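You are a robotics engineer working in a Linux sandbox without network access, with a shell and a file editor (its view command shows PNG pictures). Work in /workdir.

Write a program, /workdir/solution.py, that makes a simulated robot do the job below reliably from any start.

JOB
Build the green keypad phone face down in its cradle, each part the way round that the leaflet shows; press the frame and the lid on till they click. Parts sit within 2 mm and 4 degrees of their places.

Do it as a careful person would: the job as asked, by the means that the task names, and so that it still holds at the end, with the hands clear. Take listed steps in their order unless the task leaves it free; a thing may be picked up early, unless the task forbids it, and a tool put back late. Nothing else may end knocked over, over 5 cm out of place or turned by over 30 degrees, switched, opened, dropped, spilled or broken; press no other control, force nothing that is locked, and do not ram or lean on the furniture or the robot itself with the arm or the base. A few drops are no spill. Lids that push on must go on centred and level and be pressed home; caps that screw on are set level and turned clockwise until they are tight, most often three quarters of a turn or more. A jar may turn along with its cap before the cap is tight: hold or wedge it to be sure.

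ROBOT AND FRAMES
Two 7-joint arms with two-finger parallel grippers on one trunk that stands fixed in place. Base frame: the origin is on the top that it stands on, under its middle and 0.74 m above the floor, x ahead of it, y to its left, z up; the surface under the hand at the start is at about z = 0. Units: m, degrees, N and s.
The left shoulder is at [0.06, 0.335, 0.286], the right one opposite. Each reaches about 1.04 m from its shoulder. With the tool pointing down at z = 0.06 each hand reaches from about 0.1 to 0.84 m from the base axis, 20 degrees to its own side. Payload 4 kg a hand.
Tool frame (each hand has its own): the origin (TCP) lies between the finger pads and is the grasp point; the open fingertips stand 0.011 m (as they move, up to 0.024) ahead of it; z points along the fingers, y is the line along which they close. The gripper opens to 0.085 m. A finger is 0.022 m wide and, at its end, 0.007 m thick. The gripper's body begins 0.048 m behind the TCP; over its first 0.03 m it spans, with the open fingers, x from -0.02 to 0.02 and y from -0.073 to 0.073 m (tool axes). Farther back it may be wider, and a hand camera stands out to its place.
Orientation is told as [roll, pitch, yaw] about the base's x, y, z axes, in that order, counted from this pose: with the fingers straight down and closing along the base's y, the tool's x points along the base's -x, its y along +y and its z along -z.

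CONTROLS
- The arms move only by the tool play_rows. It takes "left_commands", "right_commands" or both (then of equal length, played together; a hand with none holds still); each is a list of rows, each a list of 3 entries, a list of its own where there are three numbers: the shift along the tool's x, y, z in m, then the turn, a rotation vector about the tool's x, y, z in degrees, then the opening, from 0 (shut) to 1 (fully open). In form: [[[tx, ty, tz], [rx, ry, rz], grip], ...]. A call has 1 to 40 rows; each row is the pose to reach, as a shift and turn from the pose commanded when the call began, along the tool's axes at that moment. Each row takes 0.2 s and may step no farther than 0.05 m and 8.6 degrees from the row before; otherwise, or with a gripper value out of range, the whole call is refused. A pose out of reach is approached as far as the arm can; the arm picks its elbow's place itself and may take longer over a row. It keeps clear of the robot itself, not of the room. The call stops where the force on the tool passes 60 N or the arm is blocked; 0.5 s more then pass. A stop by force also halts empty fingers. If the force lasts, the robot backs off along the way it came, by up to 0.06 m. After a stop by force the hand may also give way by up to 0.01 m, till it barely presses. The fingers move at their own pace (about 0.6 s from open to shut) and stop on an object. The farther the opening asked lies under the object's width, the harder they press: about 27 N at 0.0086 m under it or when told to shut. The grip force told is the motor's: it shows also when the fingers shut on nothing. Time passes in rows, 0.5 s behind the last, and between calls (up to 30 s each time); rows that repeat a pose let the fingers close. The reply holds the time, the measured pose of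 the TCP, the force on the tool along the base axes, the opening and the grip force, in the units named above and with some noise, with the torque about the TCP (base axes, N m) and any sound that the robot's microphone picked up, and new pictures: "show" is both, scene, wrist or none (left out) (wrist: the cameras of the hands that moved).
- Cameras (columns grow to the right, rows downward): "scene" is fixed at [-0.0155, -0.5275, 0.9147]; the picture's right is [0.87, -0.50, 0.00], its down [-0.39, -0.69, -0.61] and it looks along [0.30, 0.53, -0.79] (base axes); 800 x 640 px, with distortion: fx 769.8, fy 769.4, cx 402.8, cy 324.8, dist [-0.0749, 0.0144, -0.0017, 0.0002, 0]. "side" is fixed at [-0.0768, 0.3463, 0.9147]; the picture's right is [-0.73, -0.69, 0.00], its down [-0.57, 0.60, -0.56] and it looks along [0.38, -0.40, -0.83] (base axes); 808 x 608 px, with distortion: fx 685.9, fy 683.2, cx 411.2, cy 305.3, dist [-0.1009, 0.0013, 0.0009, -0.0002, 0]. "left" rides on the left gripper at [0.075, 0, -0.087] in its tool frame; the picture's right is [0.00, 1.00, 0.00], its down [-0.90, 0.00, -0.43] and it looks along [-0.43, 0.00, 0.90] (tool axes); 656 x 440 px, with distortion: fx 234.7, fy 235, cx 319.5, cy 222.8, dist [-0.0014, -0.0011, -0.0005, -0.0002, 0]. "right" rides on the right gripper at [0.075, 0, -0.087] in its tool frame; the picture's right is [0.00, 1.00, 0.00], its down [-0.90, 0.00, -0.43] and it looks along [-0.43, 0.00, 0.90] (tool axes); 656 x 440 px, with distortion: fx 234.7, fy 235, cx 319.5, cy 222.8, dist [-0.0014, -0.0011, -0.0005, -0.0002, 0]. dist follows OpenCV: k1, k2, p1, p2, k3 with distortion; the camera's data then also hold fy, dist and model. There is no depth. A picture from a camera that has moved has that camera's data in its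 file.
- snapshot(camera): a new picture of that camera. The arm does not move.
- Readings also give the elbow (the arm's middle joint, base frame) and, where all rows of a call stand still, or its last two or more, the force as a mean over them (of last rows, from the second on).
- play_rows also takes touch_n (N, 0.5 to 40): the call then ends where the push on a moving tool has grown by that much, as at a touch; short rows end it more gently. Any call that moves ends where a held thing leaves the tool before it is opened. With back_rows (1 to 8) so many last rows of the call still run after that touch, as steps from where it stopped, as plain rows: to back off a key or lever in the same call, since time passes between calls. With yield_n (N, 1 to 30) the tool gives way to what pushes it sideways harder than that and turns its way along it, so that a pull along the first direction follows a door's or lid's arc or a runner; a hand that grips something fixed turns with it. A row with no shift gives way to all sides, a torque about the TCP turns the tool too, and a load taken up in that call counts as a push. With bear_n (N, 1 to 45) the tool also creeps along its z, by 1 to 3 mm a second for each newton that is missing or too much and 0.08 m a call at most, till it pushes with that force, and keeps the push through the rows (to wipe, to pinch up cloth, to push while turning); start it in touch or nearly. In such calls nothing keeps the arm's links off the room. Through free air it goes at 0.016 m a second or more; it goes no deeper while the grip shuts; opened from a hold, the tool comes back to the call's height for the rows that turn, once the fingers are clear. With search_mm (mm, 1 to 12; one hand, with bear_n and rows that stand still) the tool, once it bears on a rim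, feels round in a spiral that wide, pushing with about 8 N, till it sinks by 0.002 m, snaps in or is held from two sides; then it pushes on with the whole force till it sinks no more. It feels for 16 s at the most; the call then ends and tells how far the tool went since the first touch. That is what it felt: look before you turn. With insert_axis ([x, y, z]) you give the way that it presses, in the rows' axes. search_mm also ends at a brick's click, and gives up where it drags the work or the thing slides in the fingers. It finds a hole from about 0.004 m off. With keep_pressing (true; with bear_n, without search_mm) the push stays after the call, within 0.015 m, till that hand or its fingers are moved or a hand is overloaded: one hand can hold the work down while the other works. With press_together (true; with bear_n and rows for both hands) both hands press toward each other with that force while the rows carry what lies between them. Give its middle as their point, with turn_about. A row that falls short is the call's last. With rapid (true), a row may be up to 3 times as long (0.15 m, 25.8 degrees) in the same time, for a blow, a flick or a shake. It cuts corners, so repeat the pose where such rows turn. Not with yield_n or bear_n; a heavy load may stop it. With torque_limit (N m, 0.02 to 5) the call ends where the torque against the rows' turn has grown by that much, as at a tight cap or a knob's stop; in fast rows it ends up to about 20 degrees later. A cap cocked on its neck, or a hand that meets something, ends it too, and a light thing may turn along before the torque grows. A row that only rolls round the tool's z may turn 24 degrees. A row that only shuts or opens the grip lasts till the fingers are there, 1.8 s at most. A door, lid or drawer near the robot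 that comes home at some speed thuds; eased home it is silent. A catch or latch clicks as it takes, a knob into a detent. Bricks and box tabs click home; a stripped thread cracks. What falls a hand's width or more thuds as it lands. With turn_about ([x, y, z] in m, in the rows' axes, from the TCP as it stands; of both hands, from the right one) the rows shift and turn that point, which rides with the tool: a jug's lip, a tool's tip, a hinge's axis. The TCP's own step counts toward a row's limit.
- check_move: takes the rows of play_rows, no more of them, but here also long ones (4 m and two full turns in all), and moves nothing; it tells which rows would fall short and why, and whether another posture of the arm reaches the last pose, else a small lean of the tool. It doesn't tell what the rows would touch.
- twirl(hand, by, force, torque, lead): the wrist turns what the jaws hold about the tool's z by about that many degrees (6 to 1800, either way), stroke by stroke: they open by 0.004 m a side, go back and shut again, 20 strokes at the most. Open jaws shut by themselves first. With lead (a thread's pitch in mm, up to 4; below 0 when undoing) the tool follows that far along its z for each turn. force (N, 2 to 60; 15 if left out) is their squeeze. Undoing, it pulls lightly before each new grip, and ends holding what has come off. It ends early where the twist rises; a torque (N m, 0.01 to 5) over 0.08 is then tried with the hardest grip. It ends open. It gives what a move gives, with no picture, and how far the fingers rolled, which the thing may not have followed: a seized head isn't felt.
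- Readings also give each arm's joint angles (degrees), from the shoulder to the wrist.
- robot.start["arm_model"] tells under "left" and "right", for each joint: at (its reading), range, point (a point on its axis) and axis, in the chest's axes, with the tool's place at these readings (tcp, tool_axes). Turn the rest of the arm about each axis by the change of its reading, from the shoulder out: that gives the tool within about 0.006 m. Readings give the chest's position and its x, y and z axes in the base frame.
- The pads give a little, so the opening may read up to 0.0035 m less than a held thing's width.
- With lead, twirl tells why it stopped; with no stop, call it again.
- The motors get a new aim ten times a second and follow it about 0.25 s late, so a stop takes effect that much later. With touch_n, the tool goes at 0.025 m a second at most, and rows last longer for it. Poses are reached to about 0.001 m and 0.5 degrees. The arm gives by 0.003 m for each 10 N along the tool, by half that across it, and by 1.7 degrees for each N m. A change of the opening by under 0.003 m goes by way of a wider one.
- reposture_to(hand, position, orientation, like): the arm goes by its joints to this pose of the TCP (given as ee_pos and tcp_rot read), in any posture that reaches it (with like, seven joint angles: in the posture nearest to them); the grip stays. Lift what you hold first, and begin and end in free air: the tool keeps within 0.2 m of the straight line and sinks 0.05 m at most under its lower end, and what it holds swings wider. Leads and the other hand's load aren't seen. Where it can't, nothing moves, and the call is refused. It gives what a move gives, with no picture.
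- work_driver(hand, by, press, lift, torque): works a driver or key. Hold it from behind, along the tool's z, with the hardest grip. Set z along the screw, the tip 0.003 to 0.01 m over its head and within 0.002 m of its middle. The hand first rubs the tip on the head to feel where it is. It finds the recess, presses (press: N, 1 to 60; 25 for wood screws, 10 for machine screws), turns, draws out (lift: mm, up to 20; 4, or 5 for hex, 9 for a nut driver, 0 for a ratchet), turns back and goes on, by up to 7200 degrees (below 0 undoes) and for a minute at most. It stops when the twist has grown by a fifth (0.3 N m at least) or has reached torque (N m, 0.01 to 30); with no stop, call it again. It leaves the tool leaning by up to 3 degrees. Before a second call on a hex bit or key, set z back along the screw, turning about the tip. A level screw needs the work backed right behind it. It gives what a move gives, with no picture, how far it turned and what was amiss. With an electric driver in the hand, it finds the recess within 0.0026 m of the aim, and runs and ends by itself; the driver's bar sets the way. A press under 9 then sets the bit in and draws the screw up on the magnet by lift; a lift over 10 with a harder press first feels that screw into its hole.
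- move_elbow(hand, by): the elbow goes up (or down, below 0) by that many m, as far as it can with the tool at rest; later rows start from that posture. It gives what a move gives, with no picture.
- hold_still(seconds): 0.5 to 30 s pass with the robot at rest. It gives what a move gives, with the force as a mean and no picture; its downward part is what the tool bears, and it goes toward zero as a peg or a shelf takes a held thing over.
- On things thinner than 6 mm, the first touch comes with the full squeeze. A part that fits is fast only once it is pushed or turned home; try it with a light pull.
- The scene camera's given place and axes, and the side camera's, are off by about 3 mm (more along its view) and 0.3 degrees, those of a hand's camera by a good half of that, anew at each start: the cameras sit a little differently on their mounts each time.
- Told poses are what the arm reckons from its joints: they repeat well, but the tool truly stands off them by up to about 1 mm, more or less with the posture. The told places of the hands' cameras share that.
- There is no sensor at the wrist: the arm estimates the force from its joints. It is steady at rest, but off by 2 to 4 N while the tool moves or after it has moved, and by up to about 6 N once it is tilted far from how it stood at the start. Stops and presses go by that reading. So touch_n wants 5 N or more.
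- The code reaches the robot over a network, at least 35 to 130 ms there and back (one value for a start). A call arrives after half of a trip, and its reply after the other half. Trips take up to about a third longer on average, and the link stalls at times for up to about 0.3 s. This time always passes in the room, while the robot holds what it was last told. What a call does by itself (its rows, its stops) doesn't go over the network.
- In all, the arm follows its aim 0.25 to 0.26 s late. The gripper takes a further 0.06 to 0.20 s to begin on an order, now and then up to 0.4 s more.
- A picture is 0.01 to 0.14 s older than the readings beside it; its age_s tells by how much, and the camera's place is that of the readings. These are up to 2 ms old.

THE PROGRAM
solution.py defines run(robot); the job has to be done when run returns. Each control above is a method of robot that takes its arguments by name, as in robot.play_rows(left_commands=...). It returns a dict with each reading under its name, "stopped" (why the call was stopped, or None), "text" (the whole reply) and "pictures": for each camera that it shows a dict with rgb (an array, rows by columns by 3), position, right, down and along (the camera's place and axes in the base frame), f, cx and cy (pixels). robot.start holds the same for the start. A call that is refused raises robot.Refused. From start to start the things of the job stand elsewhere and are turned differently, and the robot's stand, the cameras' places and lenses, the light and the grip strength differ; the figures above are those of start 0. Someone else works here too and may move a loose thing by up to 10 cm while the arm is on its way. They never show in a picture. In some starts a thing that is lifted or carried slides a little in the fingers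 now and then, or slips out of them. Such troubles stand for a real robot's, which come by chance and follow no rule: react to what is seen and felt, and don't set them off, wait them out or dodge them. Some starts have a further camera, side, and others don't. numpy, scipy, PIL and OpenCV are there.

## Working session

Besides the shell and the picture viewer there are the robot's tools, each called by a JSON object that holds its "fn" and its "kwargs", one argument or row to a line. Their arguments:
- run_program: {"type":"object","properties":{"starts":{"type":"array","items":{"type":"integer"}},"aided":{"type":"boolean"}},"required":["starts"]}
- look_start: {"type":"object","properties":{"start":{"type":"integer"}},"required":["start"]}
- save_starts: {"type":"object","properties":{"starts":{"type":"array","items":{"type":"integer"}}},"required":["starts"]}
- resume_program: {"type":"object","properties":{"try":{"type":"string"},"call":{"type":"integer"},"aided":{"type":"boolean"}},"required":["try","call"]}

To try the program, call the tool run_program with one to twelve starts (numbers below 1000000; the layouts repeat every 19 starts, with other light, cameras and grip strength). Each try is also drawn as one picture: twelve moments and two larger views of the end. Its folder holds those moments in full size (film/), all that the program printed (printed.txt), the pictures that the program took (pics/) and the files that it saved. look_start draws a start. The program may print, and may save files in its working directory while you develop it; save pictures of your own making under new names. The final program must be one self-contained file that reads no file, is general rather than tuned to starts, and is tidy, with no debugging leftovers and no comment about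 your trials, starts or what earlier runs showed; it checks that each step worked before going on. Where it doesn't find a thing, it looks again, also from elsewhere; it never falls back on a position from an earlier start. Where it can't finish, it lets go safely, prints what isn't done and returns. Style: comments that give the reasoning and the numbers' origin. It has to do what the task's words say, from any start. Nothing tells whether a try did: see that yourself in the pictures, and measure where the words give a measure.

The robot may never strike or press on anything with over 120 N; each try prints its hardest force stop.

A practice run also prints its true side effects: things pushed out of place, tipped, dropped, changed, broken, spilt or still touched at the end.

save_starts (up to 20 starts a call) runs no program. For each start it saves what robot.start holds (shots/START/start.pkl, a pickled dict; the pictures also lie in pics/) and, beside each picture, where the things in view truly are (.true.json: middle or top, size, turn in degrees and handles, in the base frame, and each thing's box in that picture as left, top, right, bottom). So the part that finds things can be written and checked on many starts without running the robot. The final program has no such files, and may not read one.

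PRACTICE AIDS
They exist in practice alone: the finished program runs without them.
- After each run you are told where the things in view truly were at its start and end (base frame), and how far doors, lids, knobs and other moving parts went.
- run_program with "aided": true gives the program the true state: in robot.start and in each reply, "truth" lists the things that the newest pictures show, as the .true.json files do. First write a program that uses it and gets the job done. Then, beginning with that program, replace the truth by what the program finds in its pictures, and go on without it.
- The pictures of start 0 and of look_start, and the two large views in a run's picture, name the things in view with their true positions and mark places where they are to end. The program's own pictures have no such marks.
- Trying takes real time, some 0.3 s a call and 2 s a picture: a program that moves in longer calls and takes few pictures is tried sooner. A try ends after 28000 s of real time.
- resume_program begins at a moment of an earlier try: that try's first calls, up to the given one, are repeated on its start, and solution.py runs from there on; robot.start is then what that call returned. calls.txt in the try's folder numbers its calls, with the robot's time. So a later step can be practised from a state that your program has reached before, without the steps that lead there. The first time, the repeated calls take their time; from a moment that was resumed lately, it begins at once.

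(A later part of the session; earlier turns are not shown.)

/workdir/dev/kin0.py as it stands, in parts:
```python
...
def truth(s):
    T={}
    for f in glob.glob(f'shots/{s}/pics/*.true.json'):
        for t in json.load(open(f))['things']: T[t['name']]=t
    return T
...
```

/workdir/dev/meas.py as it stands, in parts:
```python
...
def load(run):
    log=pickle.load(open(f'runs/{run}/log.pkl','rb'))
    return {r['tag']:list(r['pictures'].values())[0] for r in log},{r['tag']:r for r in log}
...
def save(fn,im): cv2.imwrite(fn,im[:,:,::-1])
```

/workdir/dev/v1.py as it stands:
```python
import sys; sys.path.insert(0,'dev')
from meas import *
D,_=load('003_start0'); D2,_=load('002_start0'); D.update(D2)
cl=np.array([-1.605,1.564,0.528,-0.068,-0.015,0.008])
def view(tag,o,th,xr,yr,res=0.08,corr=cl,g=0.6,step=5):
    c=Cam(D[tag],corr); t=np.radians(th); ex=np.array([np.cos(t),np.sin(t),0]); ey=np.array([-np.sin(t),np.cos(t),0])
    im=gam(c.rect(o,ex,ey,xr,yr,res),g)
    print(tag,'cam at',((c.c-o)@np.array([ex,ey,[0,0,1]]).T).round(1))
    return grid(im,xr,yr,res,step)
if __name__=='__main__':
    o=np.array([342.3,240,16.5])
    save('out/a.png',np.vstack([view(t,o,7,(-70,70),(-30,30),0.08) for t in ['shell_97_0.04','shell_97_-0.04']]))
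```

View /workdir/out/a.png

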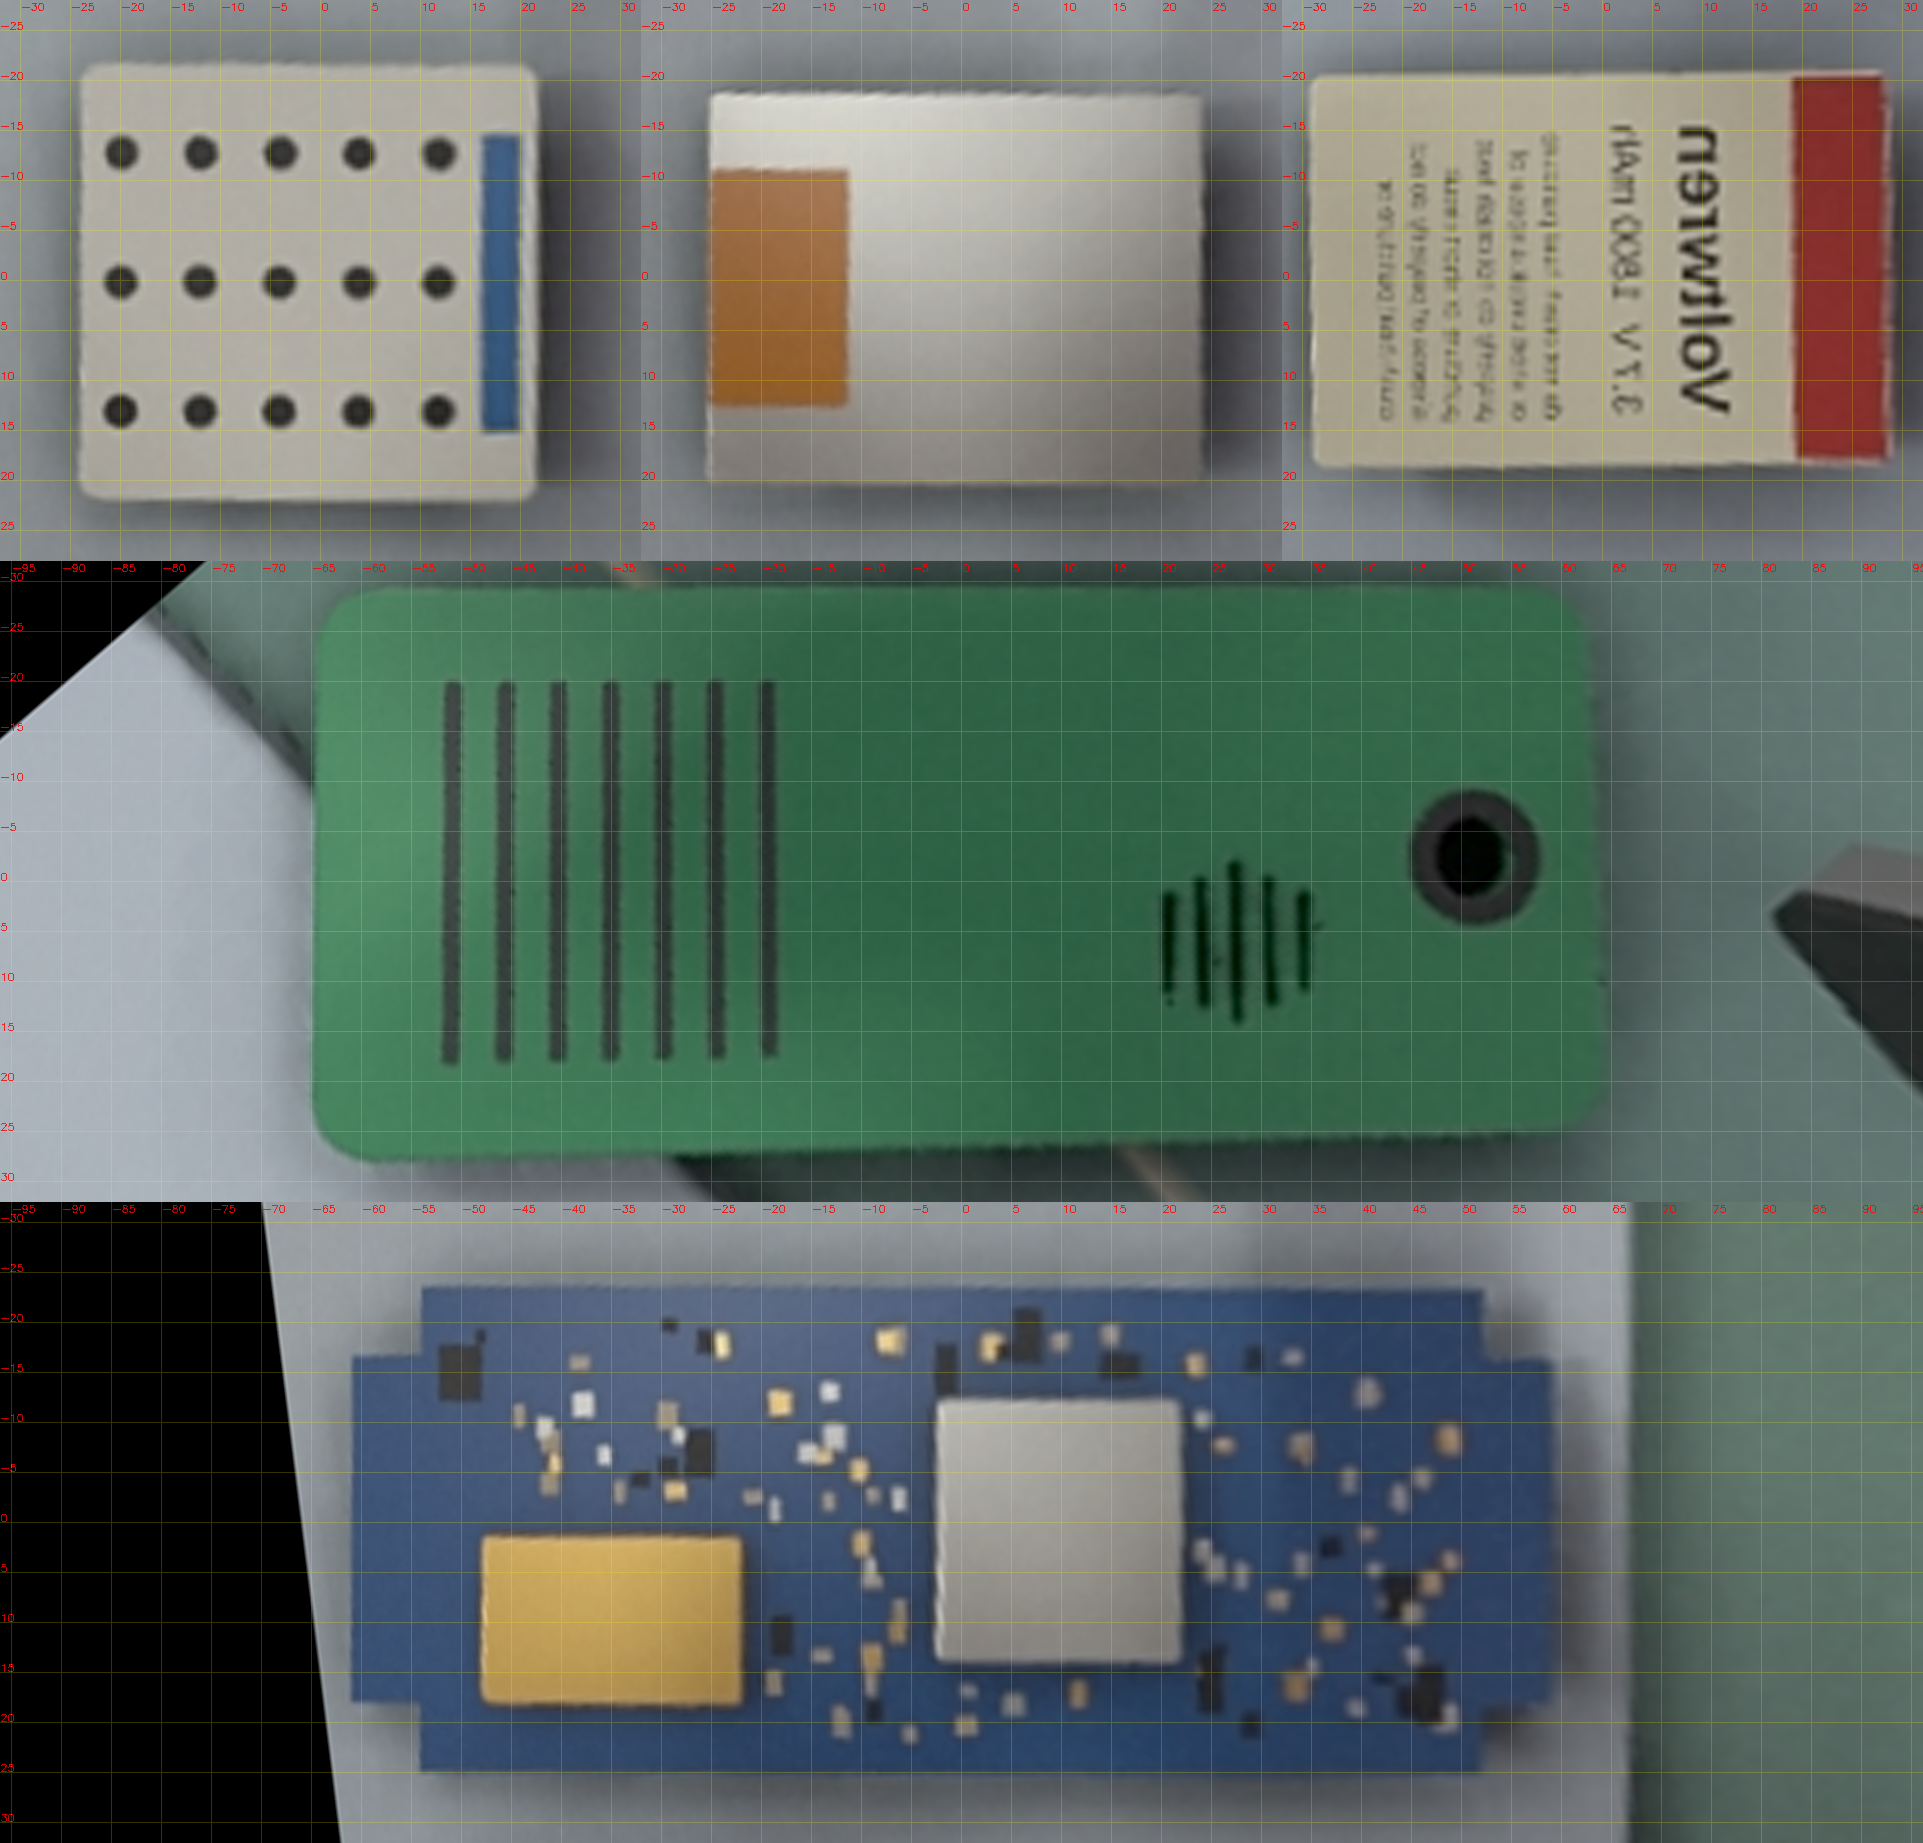

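View /workdir/out/b.png

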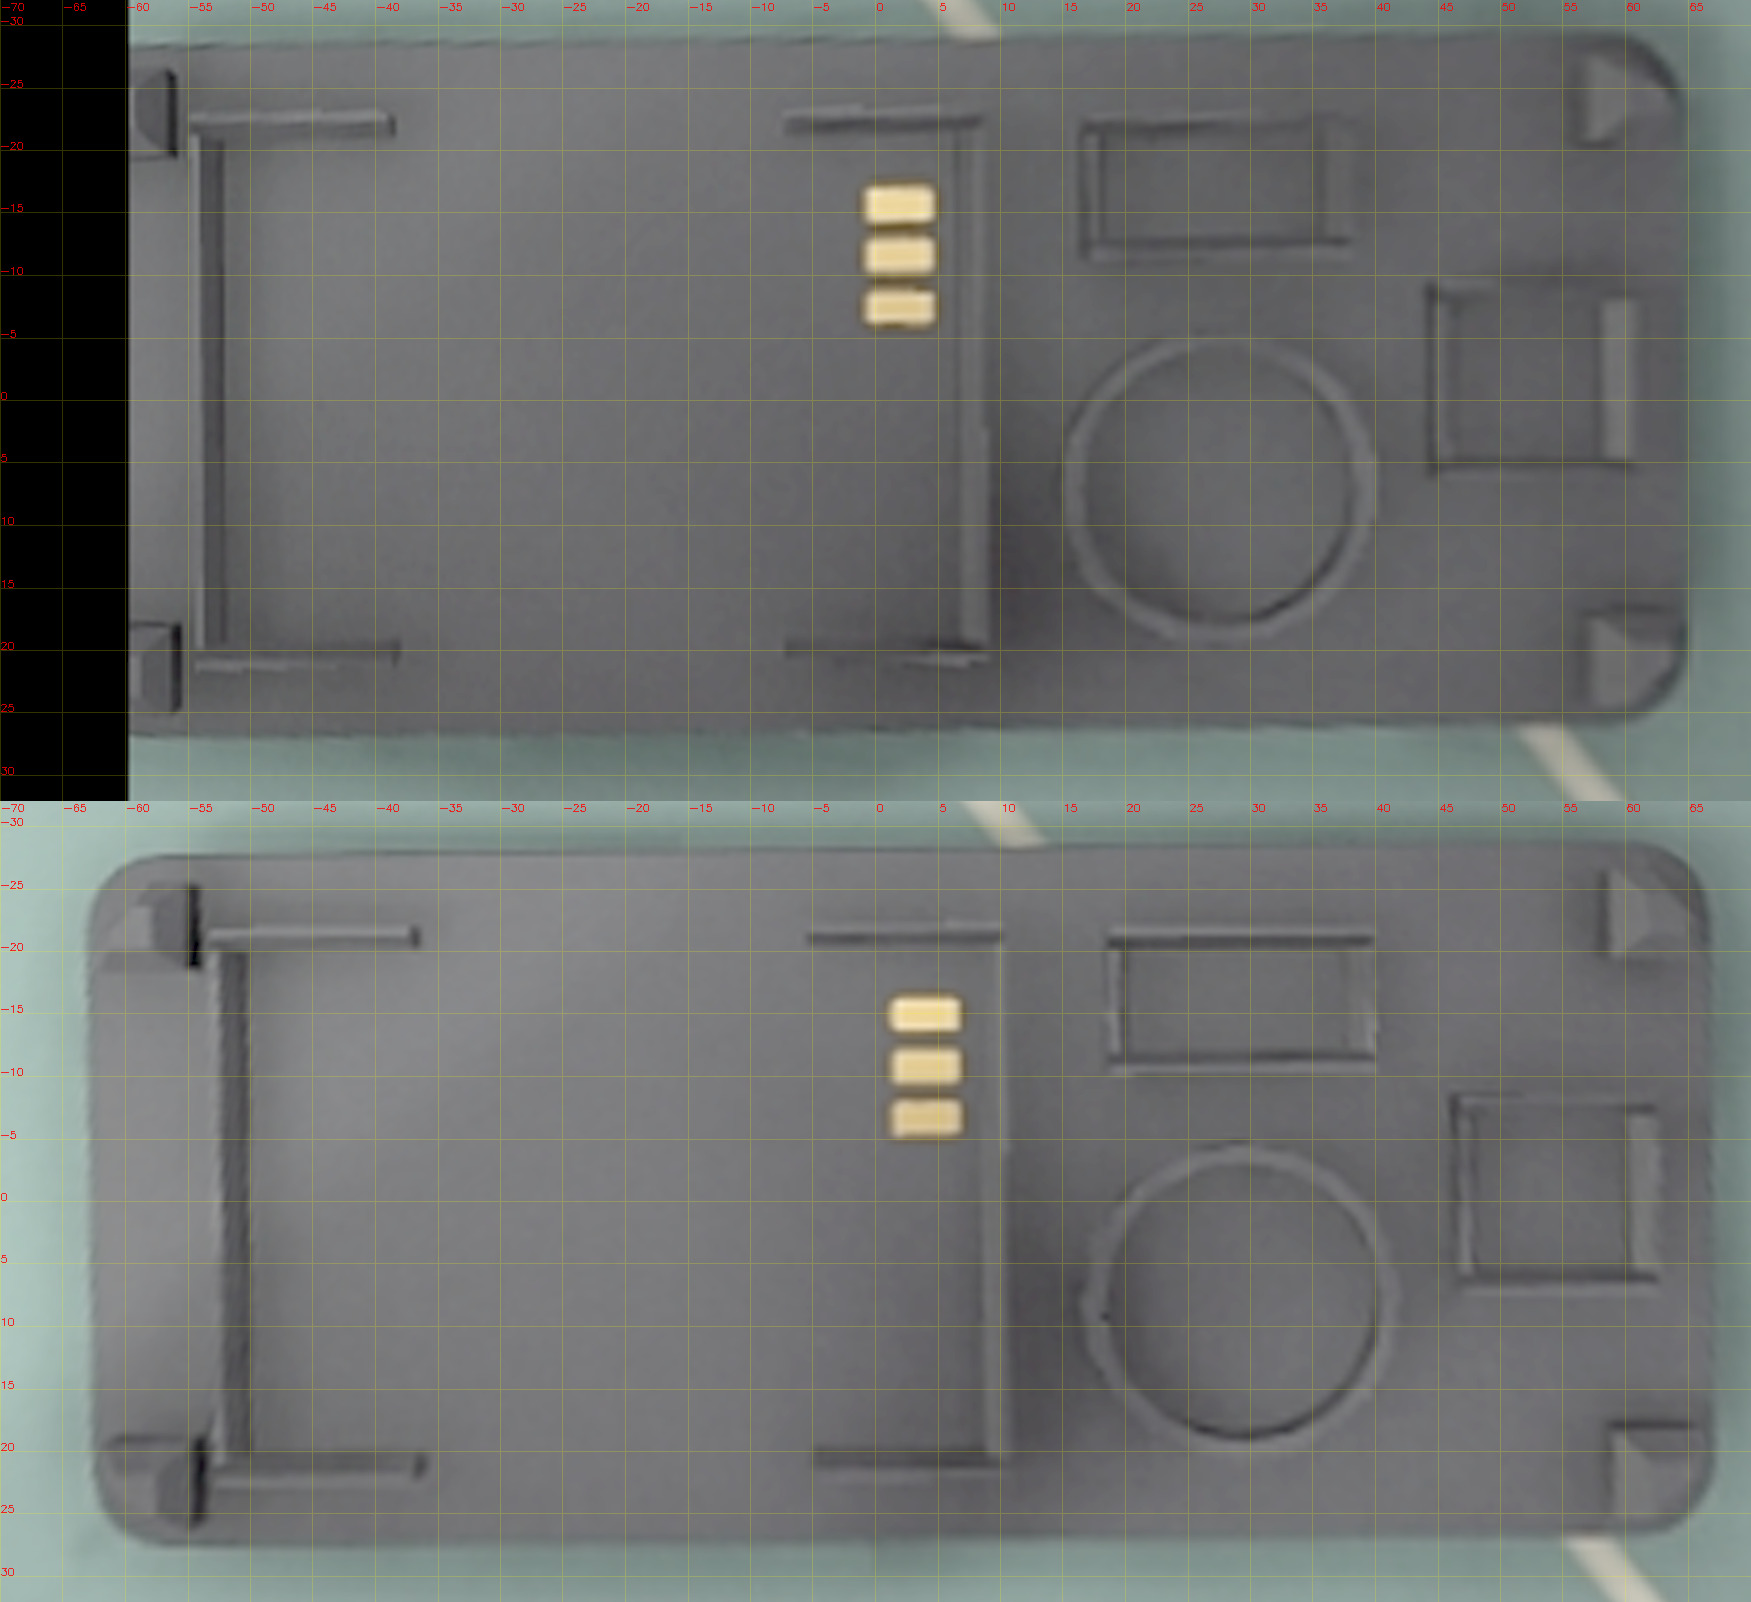

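```bash
cd /workdir; python3 - <<'E'
import sys; sys.path.insert(0,'dev')
from v1 import *
o=np.array([349,-19,12.])
a=view('top_cr_-90',o,0,(-90,90),(-46,46),0.1,g=1.0)
b=view('cr_-90_0.055',o,0,(-90,90),(-46,46),0.1,g=1.0)
save('out/a.png',np.vstack([a,b]))
import pickle
ims=[]
for s in range(19):
    st=pickle.load(open(f'shots/{s}/start.pkl','rb'))
    for c in ('left','right'): ims.append(cv2.resize(st['pictures'][c]['rgb'],None,fx=0.45,fy=0.45,interpolation=cv2.INTER_AREA))
while len(ims)%6: ims.append(ims[0]*0)
save('out/b.png',np.vstack([np.hstack(ims[i:i+6]) for i in range(0,len(ims),6)]))
print({k:v for k,v in st['pictures']['left'].items() if k!='rgb'})
E
```

```text
top_cr_-90 cam at [-10.2  30.6 138.9]
cr_-90_0.055 cam at [45.4 42.1 63.7]
{'position': array([0.4661, 0.0551, 0.3697]), 'right': array([7.e-04, 1.e+00, 0.e+00]), 'down': array([ 9.023e-01, -6.000e-04,  4.311e-01]), 'along': array([ 4.311e-01, -3.000e-04, -9.023e-01]), 'f': 234.7, 'cx': 319.5, 'cy': 222.8, 'fy': 235.0, 'dist': array([-0.0014, -0.0011, -0.0005, -0.0002,  0.    ]), 'model': 'radial', 'age_s': 0.028}
```

View /workdir/out/a.png

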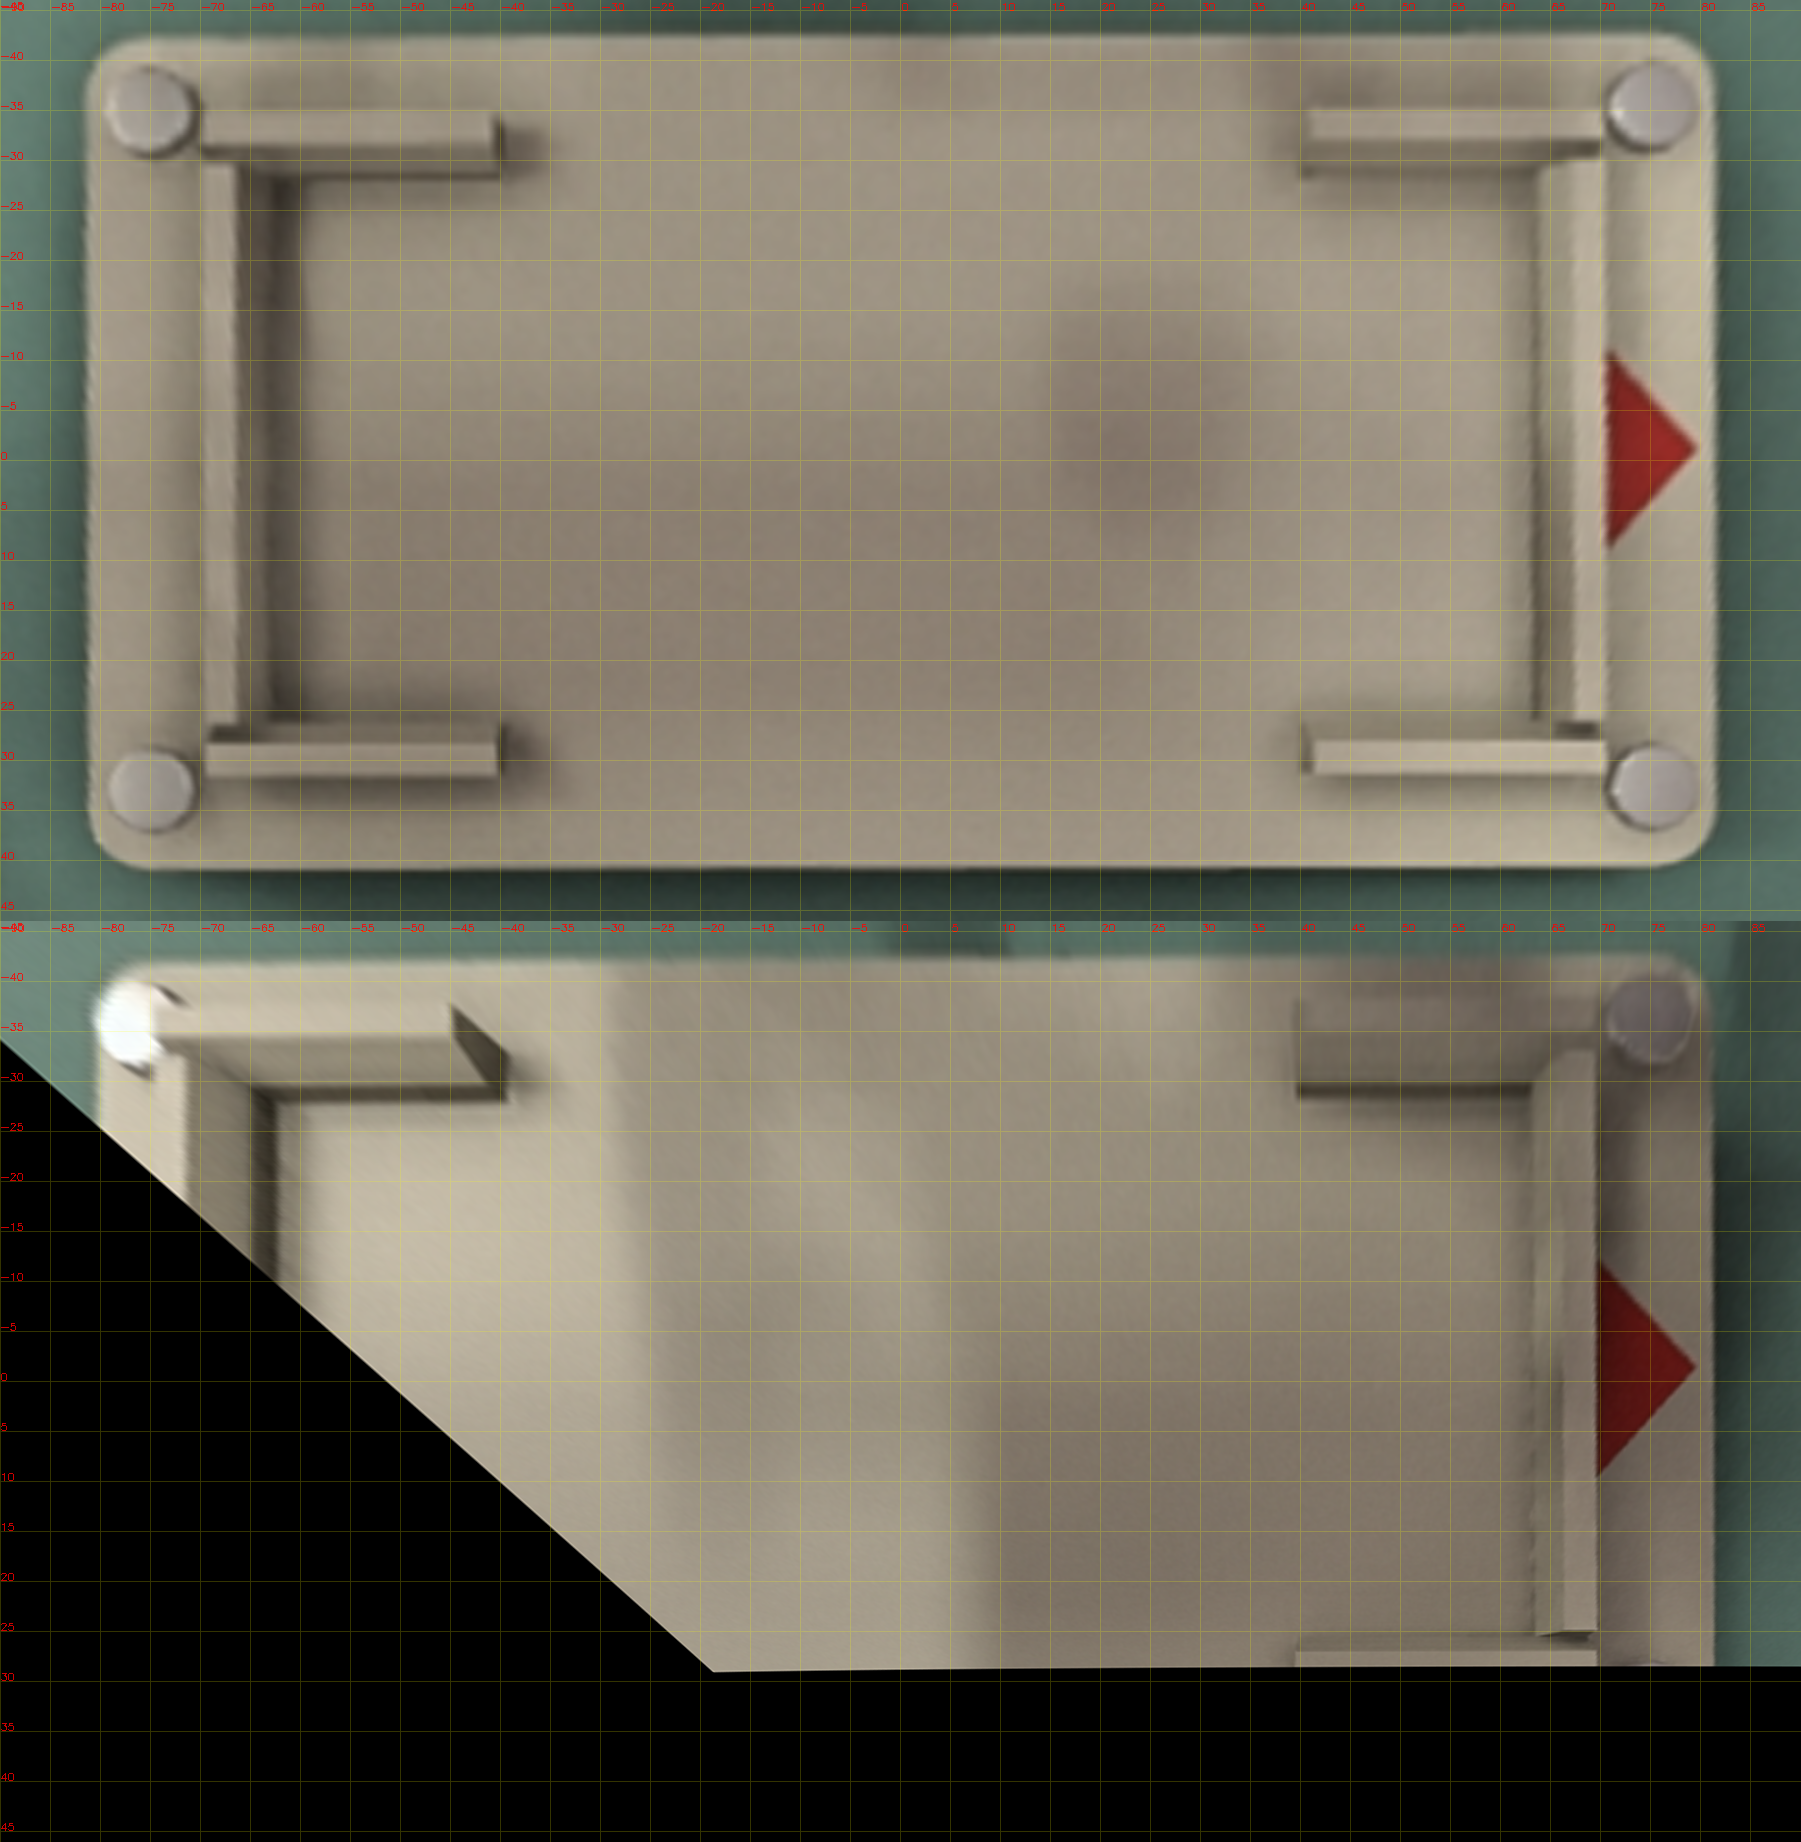

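View /workdir/out/b.png

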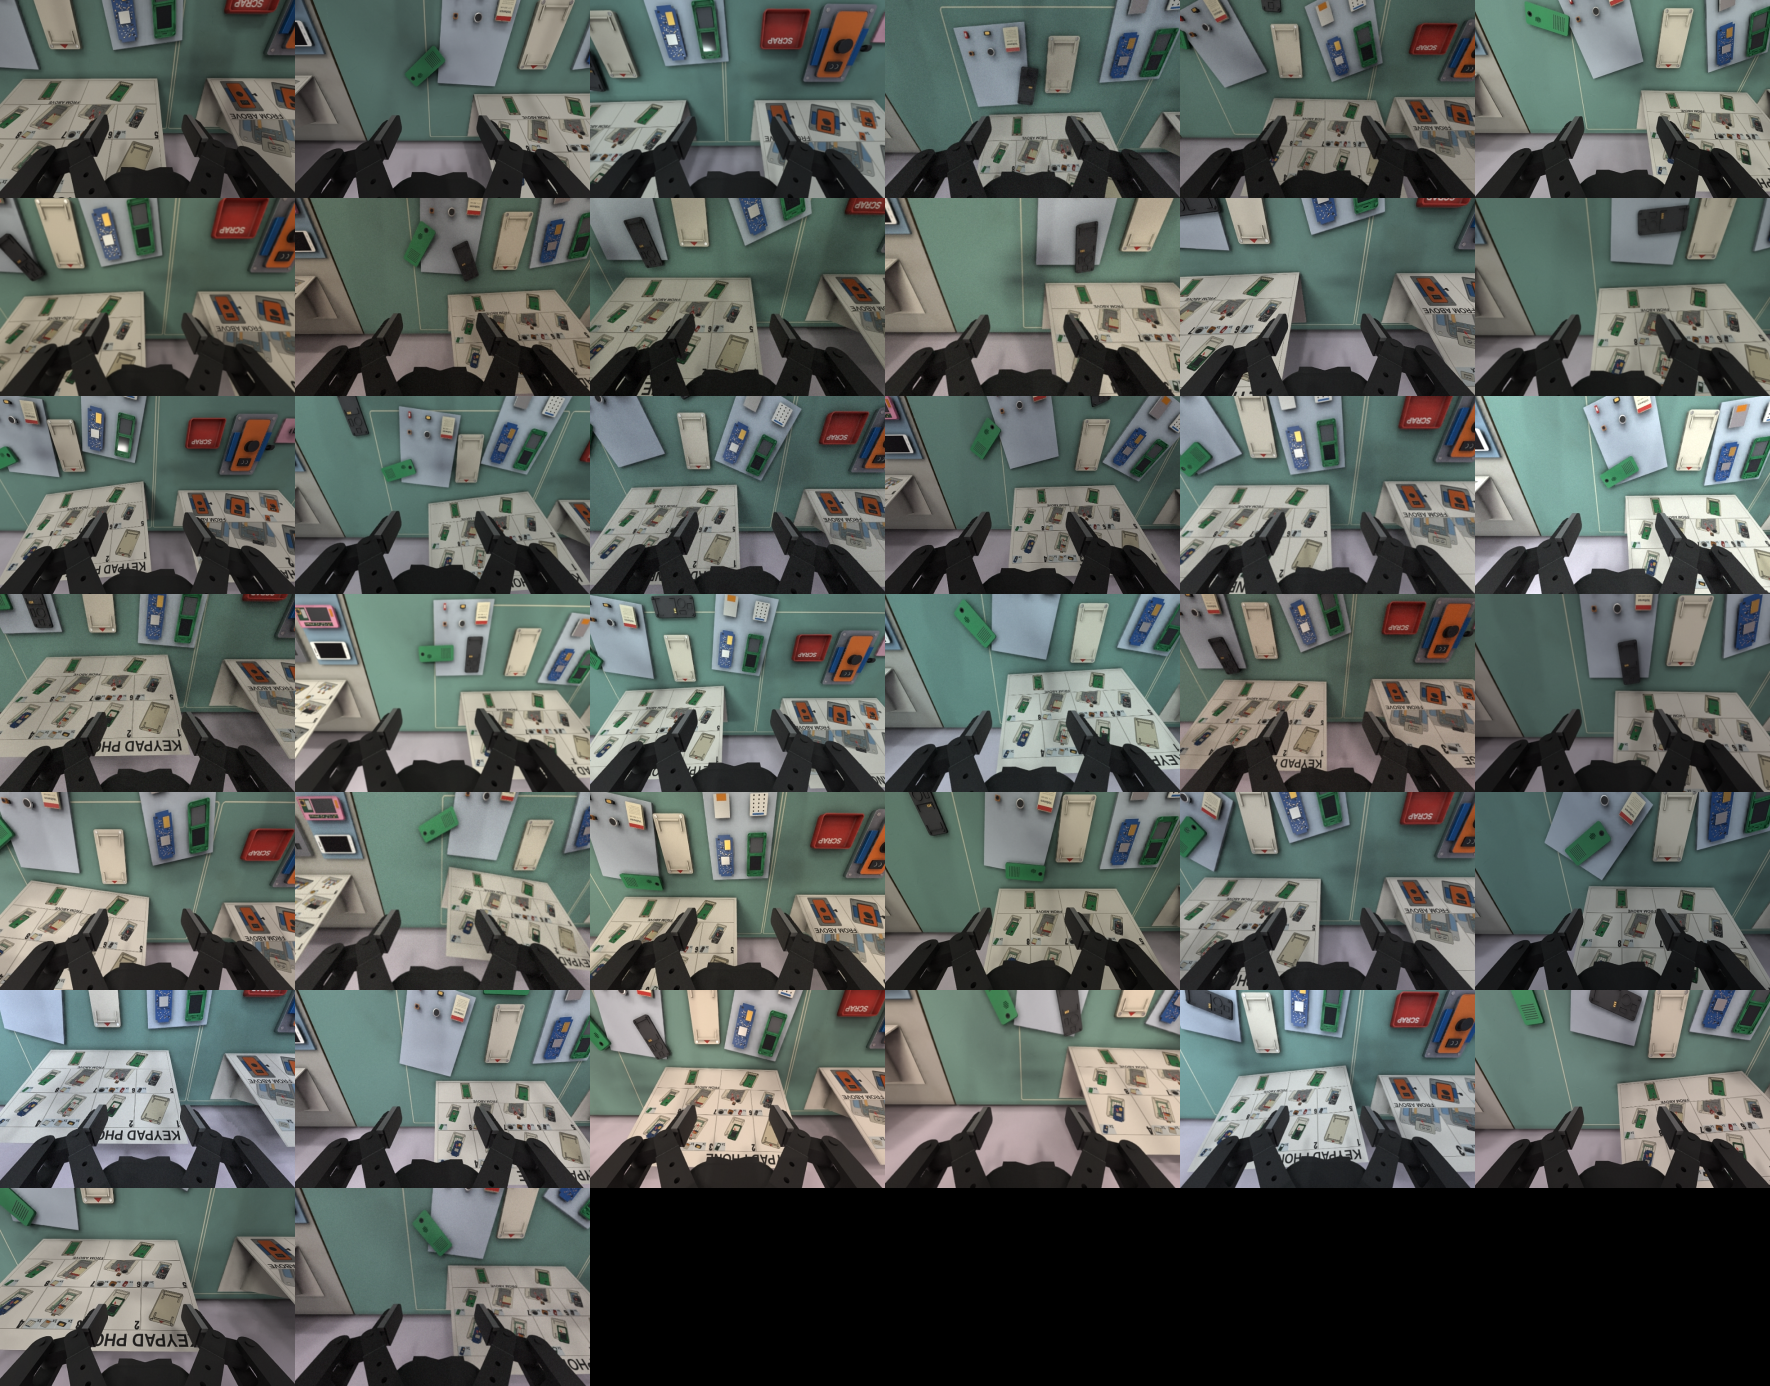

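```bash
cd /workdir; python3 - <<'E'
import pickle
st=pickle.load(open('shots/0/start.pkl','rb'))
for s in ('left','right'):
    m=st['arm_model'][s]
    print([ (j['range']) for j in m['joints']] if 'joints' in m else m)
print([k for k in st])
import sys; sys.path.insert(0,'dev')
from kin0 import truth
import numpy as np
for s in range(19):
    T=truth(s); f=lambda n:'%4d %4d %4d t%d'%(*np.array(T[n]['centre'][:2])*1000,(T[n]['yaw']+270)%360-180,T[n]['tilt'])
    print(s,'|',' | '.join(f(n) for n in ['rubber keypad','small display','earpiece','vibration motor','middle frame','battery lid','keypad phone leaflet']))
E
```

```text
{'at': [-5.34, 28.56, -34.1, 86.36, 16.56, 70.17, 148.81], 'range': [[-175.0, 175.0], [-126.0, 126.0], [-175.0, 175.0], [2.0, 145.0], [-175.0, 175.0], [-117.0, 117.0], [-175.0, 175.0]], 'point': [[0.06, 0.33, -0.1283], [0.0595, 0.3354, 0.0], [0.1591, 0.3511, 0.1848], [0.2566, 0.3549, 0.3713], [0.4217, 0.2479, 0.3023], [0.5069, 0.1962, 0.2663], [0.5068, 0.196, 0.0989]], 'axis': [[0.0, 0.0, -1.0], [-0.0931, 0.9957, 0.0], [0.476, 0.0445, 0.8783], [0.4132, 0.8703, -0.268], [0.805, -0.4867, -0.3393], [0.5174, 0.8557, 0.0001], [0.0, 0.0001, -1.0]], 'slides': [False, False, False, False, False, False, False], 'tcp': [0.5068, 0.196, -0.0432], 'tool_axes': [[-1.0, -0.0004, 0.0], [-0.0004, 1.0, 0.0001], [0.0, 0.0001, -1.0]]}
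{'at': [-46.36, 42.67, -88.83, 97.98, 43.13, 83.34, 131.74], 'range': [[-175.0, 175.0], [-126.0, 126.0], [-175.0, 175.0], [2.0, 145.0], [-175.0, 175.0], [-117.0, 117.0], [-175.0, 175.0]], 'point': [[0.06, -0.33, -0.1283], [0.0561, -0.3337, 0.0], [0.1499, -0.4413, 0.1547], [0.2452, -0.541, 0.3137], [0.38, -0.3831, 0.2939], [0.4499, -0.3046, 0.2817], [0.4501, -0.3046, 0.1142]], 'axis': [[0.0, 0.0, 1.0], [0.7237, 0.6902, 0.0], [-0.4678, 0.4905, -0.7353], [-0.4926, 0.5461, 0.6776], [-0.6618, -0.7407, 0.1158], [-0.7458, 0.6661, -0.0019], [-0.0016, 0.0011, 1.0]], 'slides': [False, False, False, False, False, False, False], 'tcp': [0.4503, -0.3048, -0.0278], 'tool_axes': [[-1.0, 0.0004, -0.0016], [0.0004, 1.0, -0.0011], [0.0016, -0.0011, -1.0]]}
['stopped', 'text', 't', 'left_ee_pos', 'left_tcp_rot', 'left_force', 'left_moment', 'left_gripper_width', 'left_finger_force', 'left_joint angles', 'left_elbow', 'right_ee_pos', 'right_tcp_rot', 'right_force', 'right_moment', 'right_gripper_width', 'right_finger_force', 'right_joint angles', 'right_elbow', 'chest position', 'chest axes', 'pictures', 'arm_model']
0 |  218  224    7 t0 |  230  130    7 t0 |  262 -206   -3 t0 |  259 -262   -3 t0 |  179   -1   39 t0 |  428 -349  -49 t5 |  611   26    0 t0
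1 |  189  341    4 t0 |  196  247    4 t0 |  263 -125    4 t0 |  267 -181    4 t0 |  413  -21  172 t0 |  115 -149  135 t0 |  614   46    2 t0
2 |  212  291   21 t0 |  246  203   21 t0 |  235 -170   19 t0 |  253 -223   19 t0 |  173   51   -4 t0 |  294 -302 -106 t4 |  618  204   -1 t0
3 |  208  276   10 t0 |  224  184   10 t0 |  225 -113   -4 t0 |  222 -169   -4 t0 |  407  -60   26 t0 |  355 -217  146 t8 |  617   96    3 t0
4 |  139  125   24 t0 |  178   40   24 t0 |  200 -259    0 t0 |  200 -315    0 t0 |  378 -213    9 t0 |   54 -152 -103 t0 |  572 -108    0 t0
5 |  182  218   15 t0 |  206  128   15 t0 |  223 -184   -3 t0 |  220 -240   -3 t0 |  339 -149  -85 t0 |  192 -332   -1 t0 |  613 -115    2 t0
6 |  197  309  -13 t0 |  176  217  -13 t0 |  225  -59   -7 t0 |  218 -114   -7 t0 |  207 -293    7 t0 |  387 -177  107 t6 |  597  148    8 t0
7 |  276  298  -24 t0 |  238  212  -24 t0 |  192 -230   14 t0 |  206 -285   14 t0 |  168   10   22 t0 |  328 -344  139 t4 |  596  -39    2 t0
8 |  271  269    8 t0 |  284  176    8 t0 |  249 -160   21 t0 |  269 -213   21 t0 |  125   76   78 t0 |  439 -154  -59 t0 |  624   81    0 t0
9 |  273  195   -4 t0 |  266  101   -4 t0 |  212 -303    1 t0 |  213 -359    1 t0 |  356 -249    1 t0 |  349 -386  -88 t0 |  598  -68    1 t0
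10 |  207  358   -8 t0 |  193  265   -8 t0 |  190 -109   -9 t0 |  181 -164   -9 t0 |  192   88   91 t0 |  321 -270 -139 t4 |  561   29    3 t0
11 |  175  273   20 t0 |  207  184   20 t0 |  250 -109    0 t0 |  250 -165    0 t0 |  426  -73    9 t0 |   89 -181   88 t0 |  616   91   -1 t0
12 |  145  105   13 t0 |  165   14   13 t0 |  166 -309   -7 t0 |  160 -365   -7 t0 |  123 -454   50 t4 |  284 -457  -64 t4 |  550 -222   -9 t0
13 |  250  270    2 t0 |  254  176    2 t0 |  244 -110  -11 t0 |  233 -165  -11 t0 |  292 -365 -171 t0 |  464 -109   84 t9 |  621    7    0 t0
14 |  172  246   15 t0 |  197  156   15 t0 |  256  -69  -36 t0 |  223 -115  -36 t0 |  183 -239  141 t0 |  387 -149  124 t0 |  612   46   -1 t0
15 |  228  140    4 t0 |  234   46    4 t0 |  246 -319  -15 t0 |  232 -373  -15 t0 |  168 -447  148 t0 |  219 -137   89 t0 |  598 -125    0 t0
16 |  235  269  -13 t0 |  213  178  -13 t0 |  200 -183  -10 t0 |  191 -238  -10 t0 |  366 -148   19 t0 |  336 -345   26 t5 |  563   72   -2 t0
17 |  179  313   -7 t0 |  168  220   -7 t0 |  162  -56  -12 t0 |  150 -111  -12 t0 |  289  -62   69 t0 |  278 -295 -173 t0 |  594  160    6 t0
18 |  154  207  -25 t0 |  115  121  -25 t0 |  215 -212   -8 t0 |  208 -268   -8 t0 |   91 -125  -84 t0 |  372 -312 -138 t0 |  567  -53   -1 t0
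```

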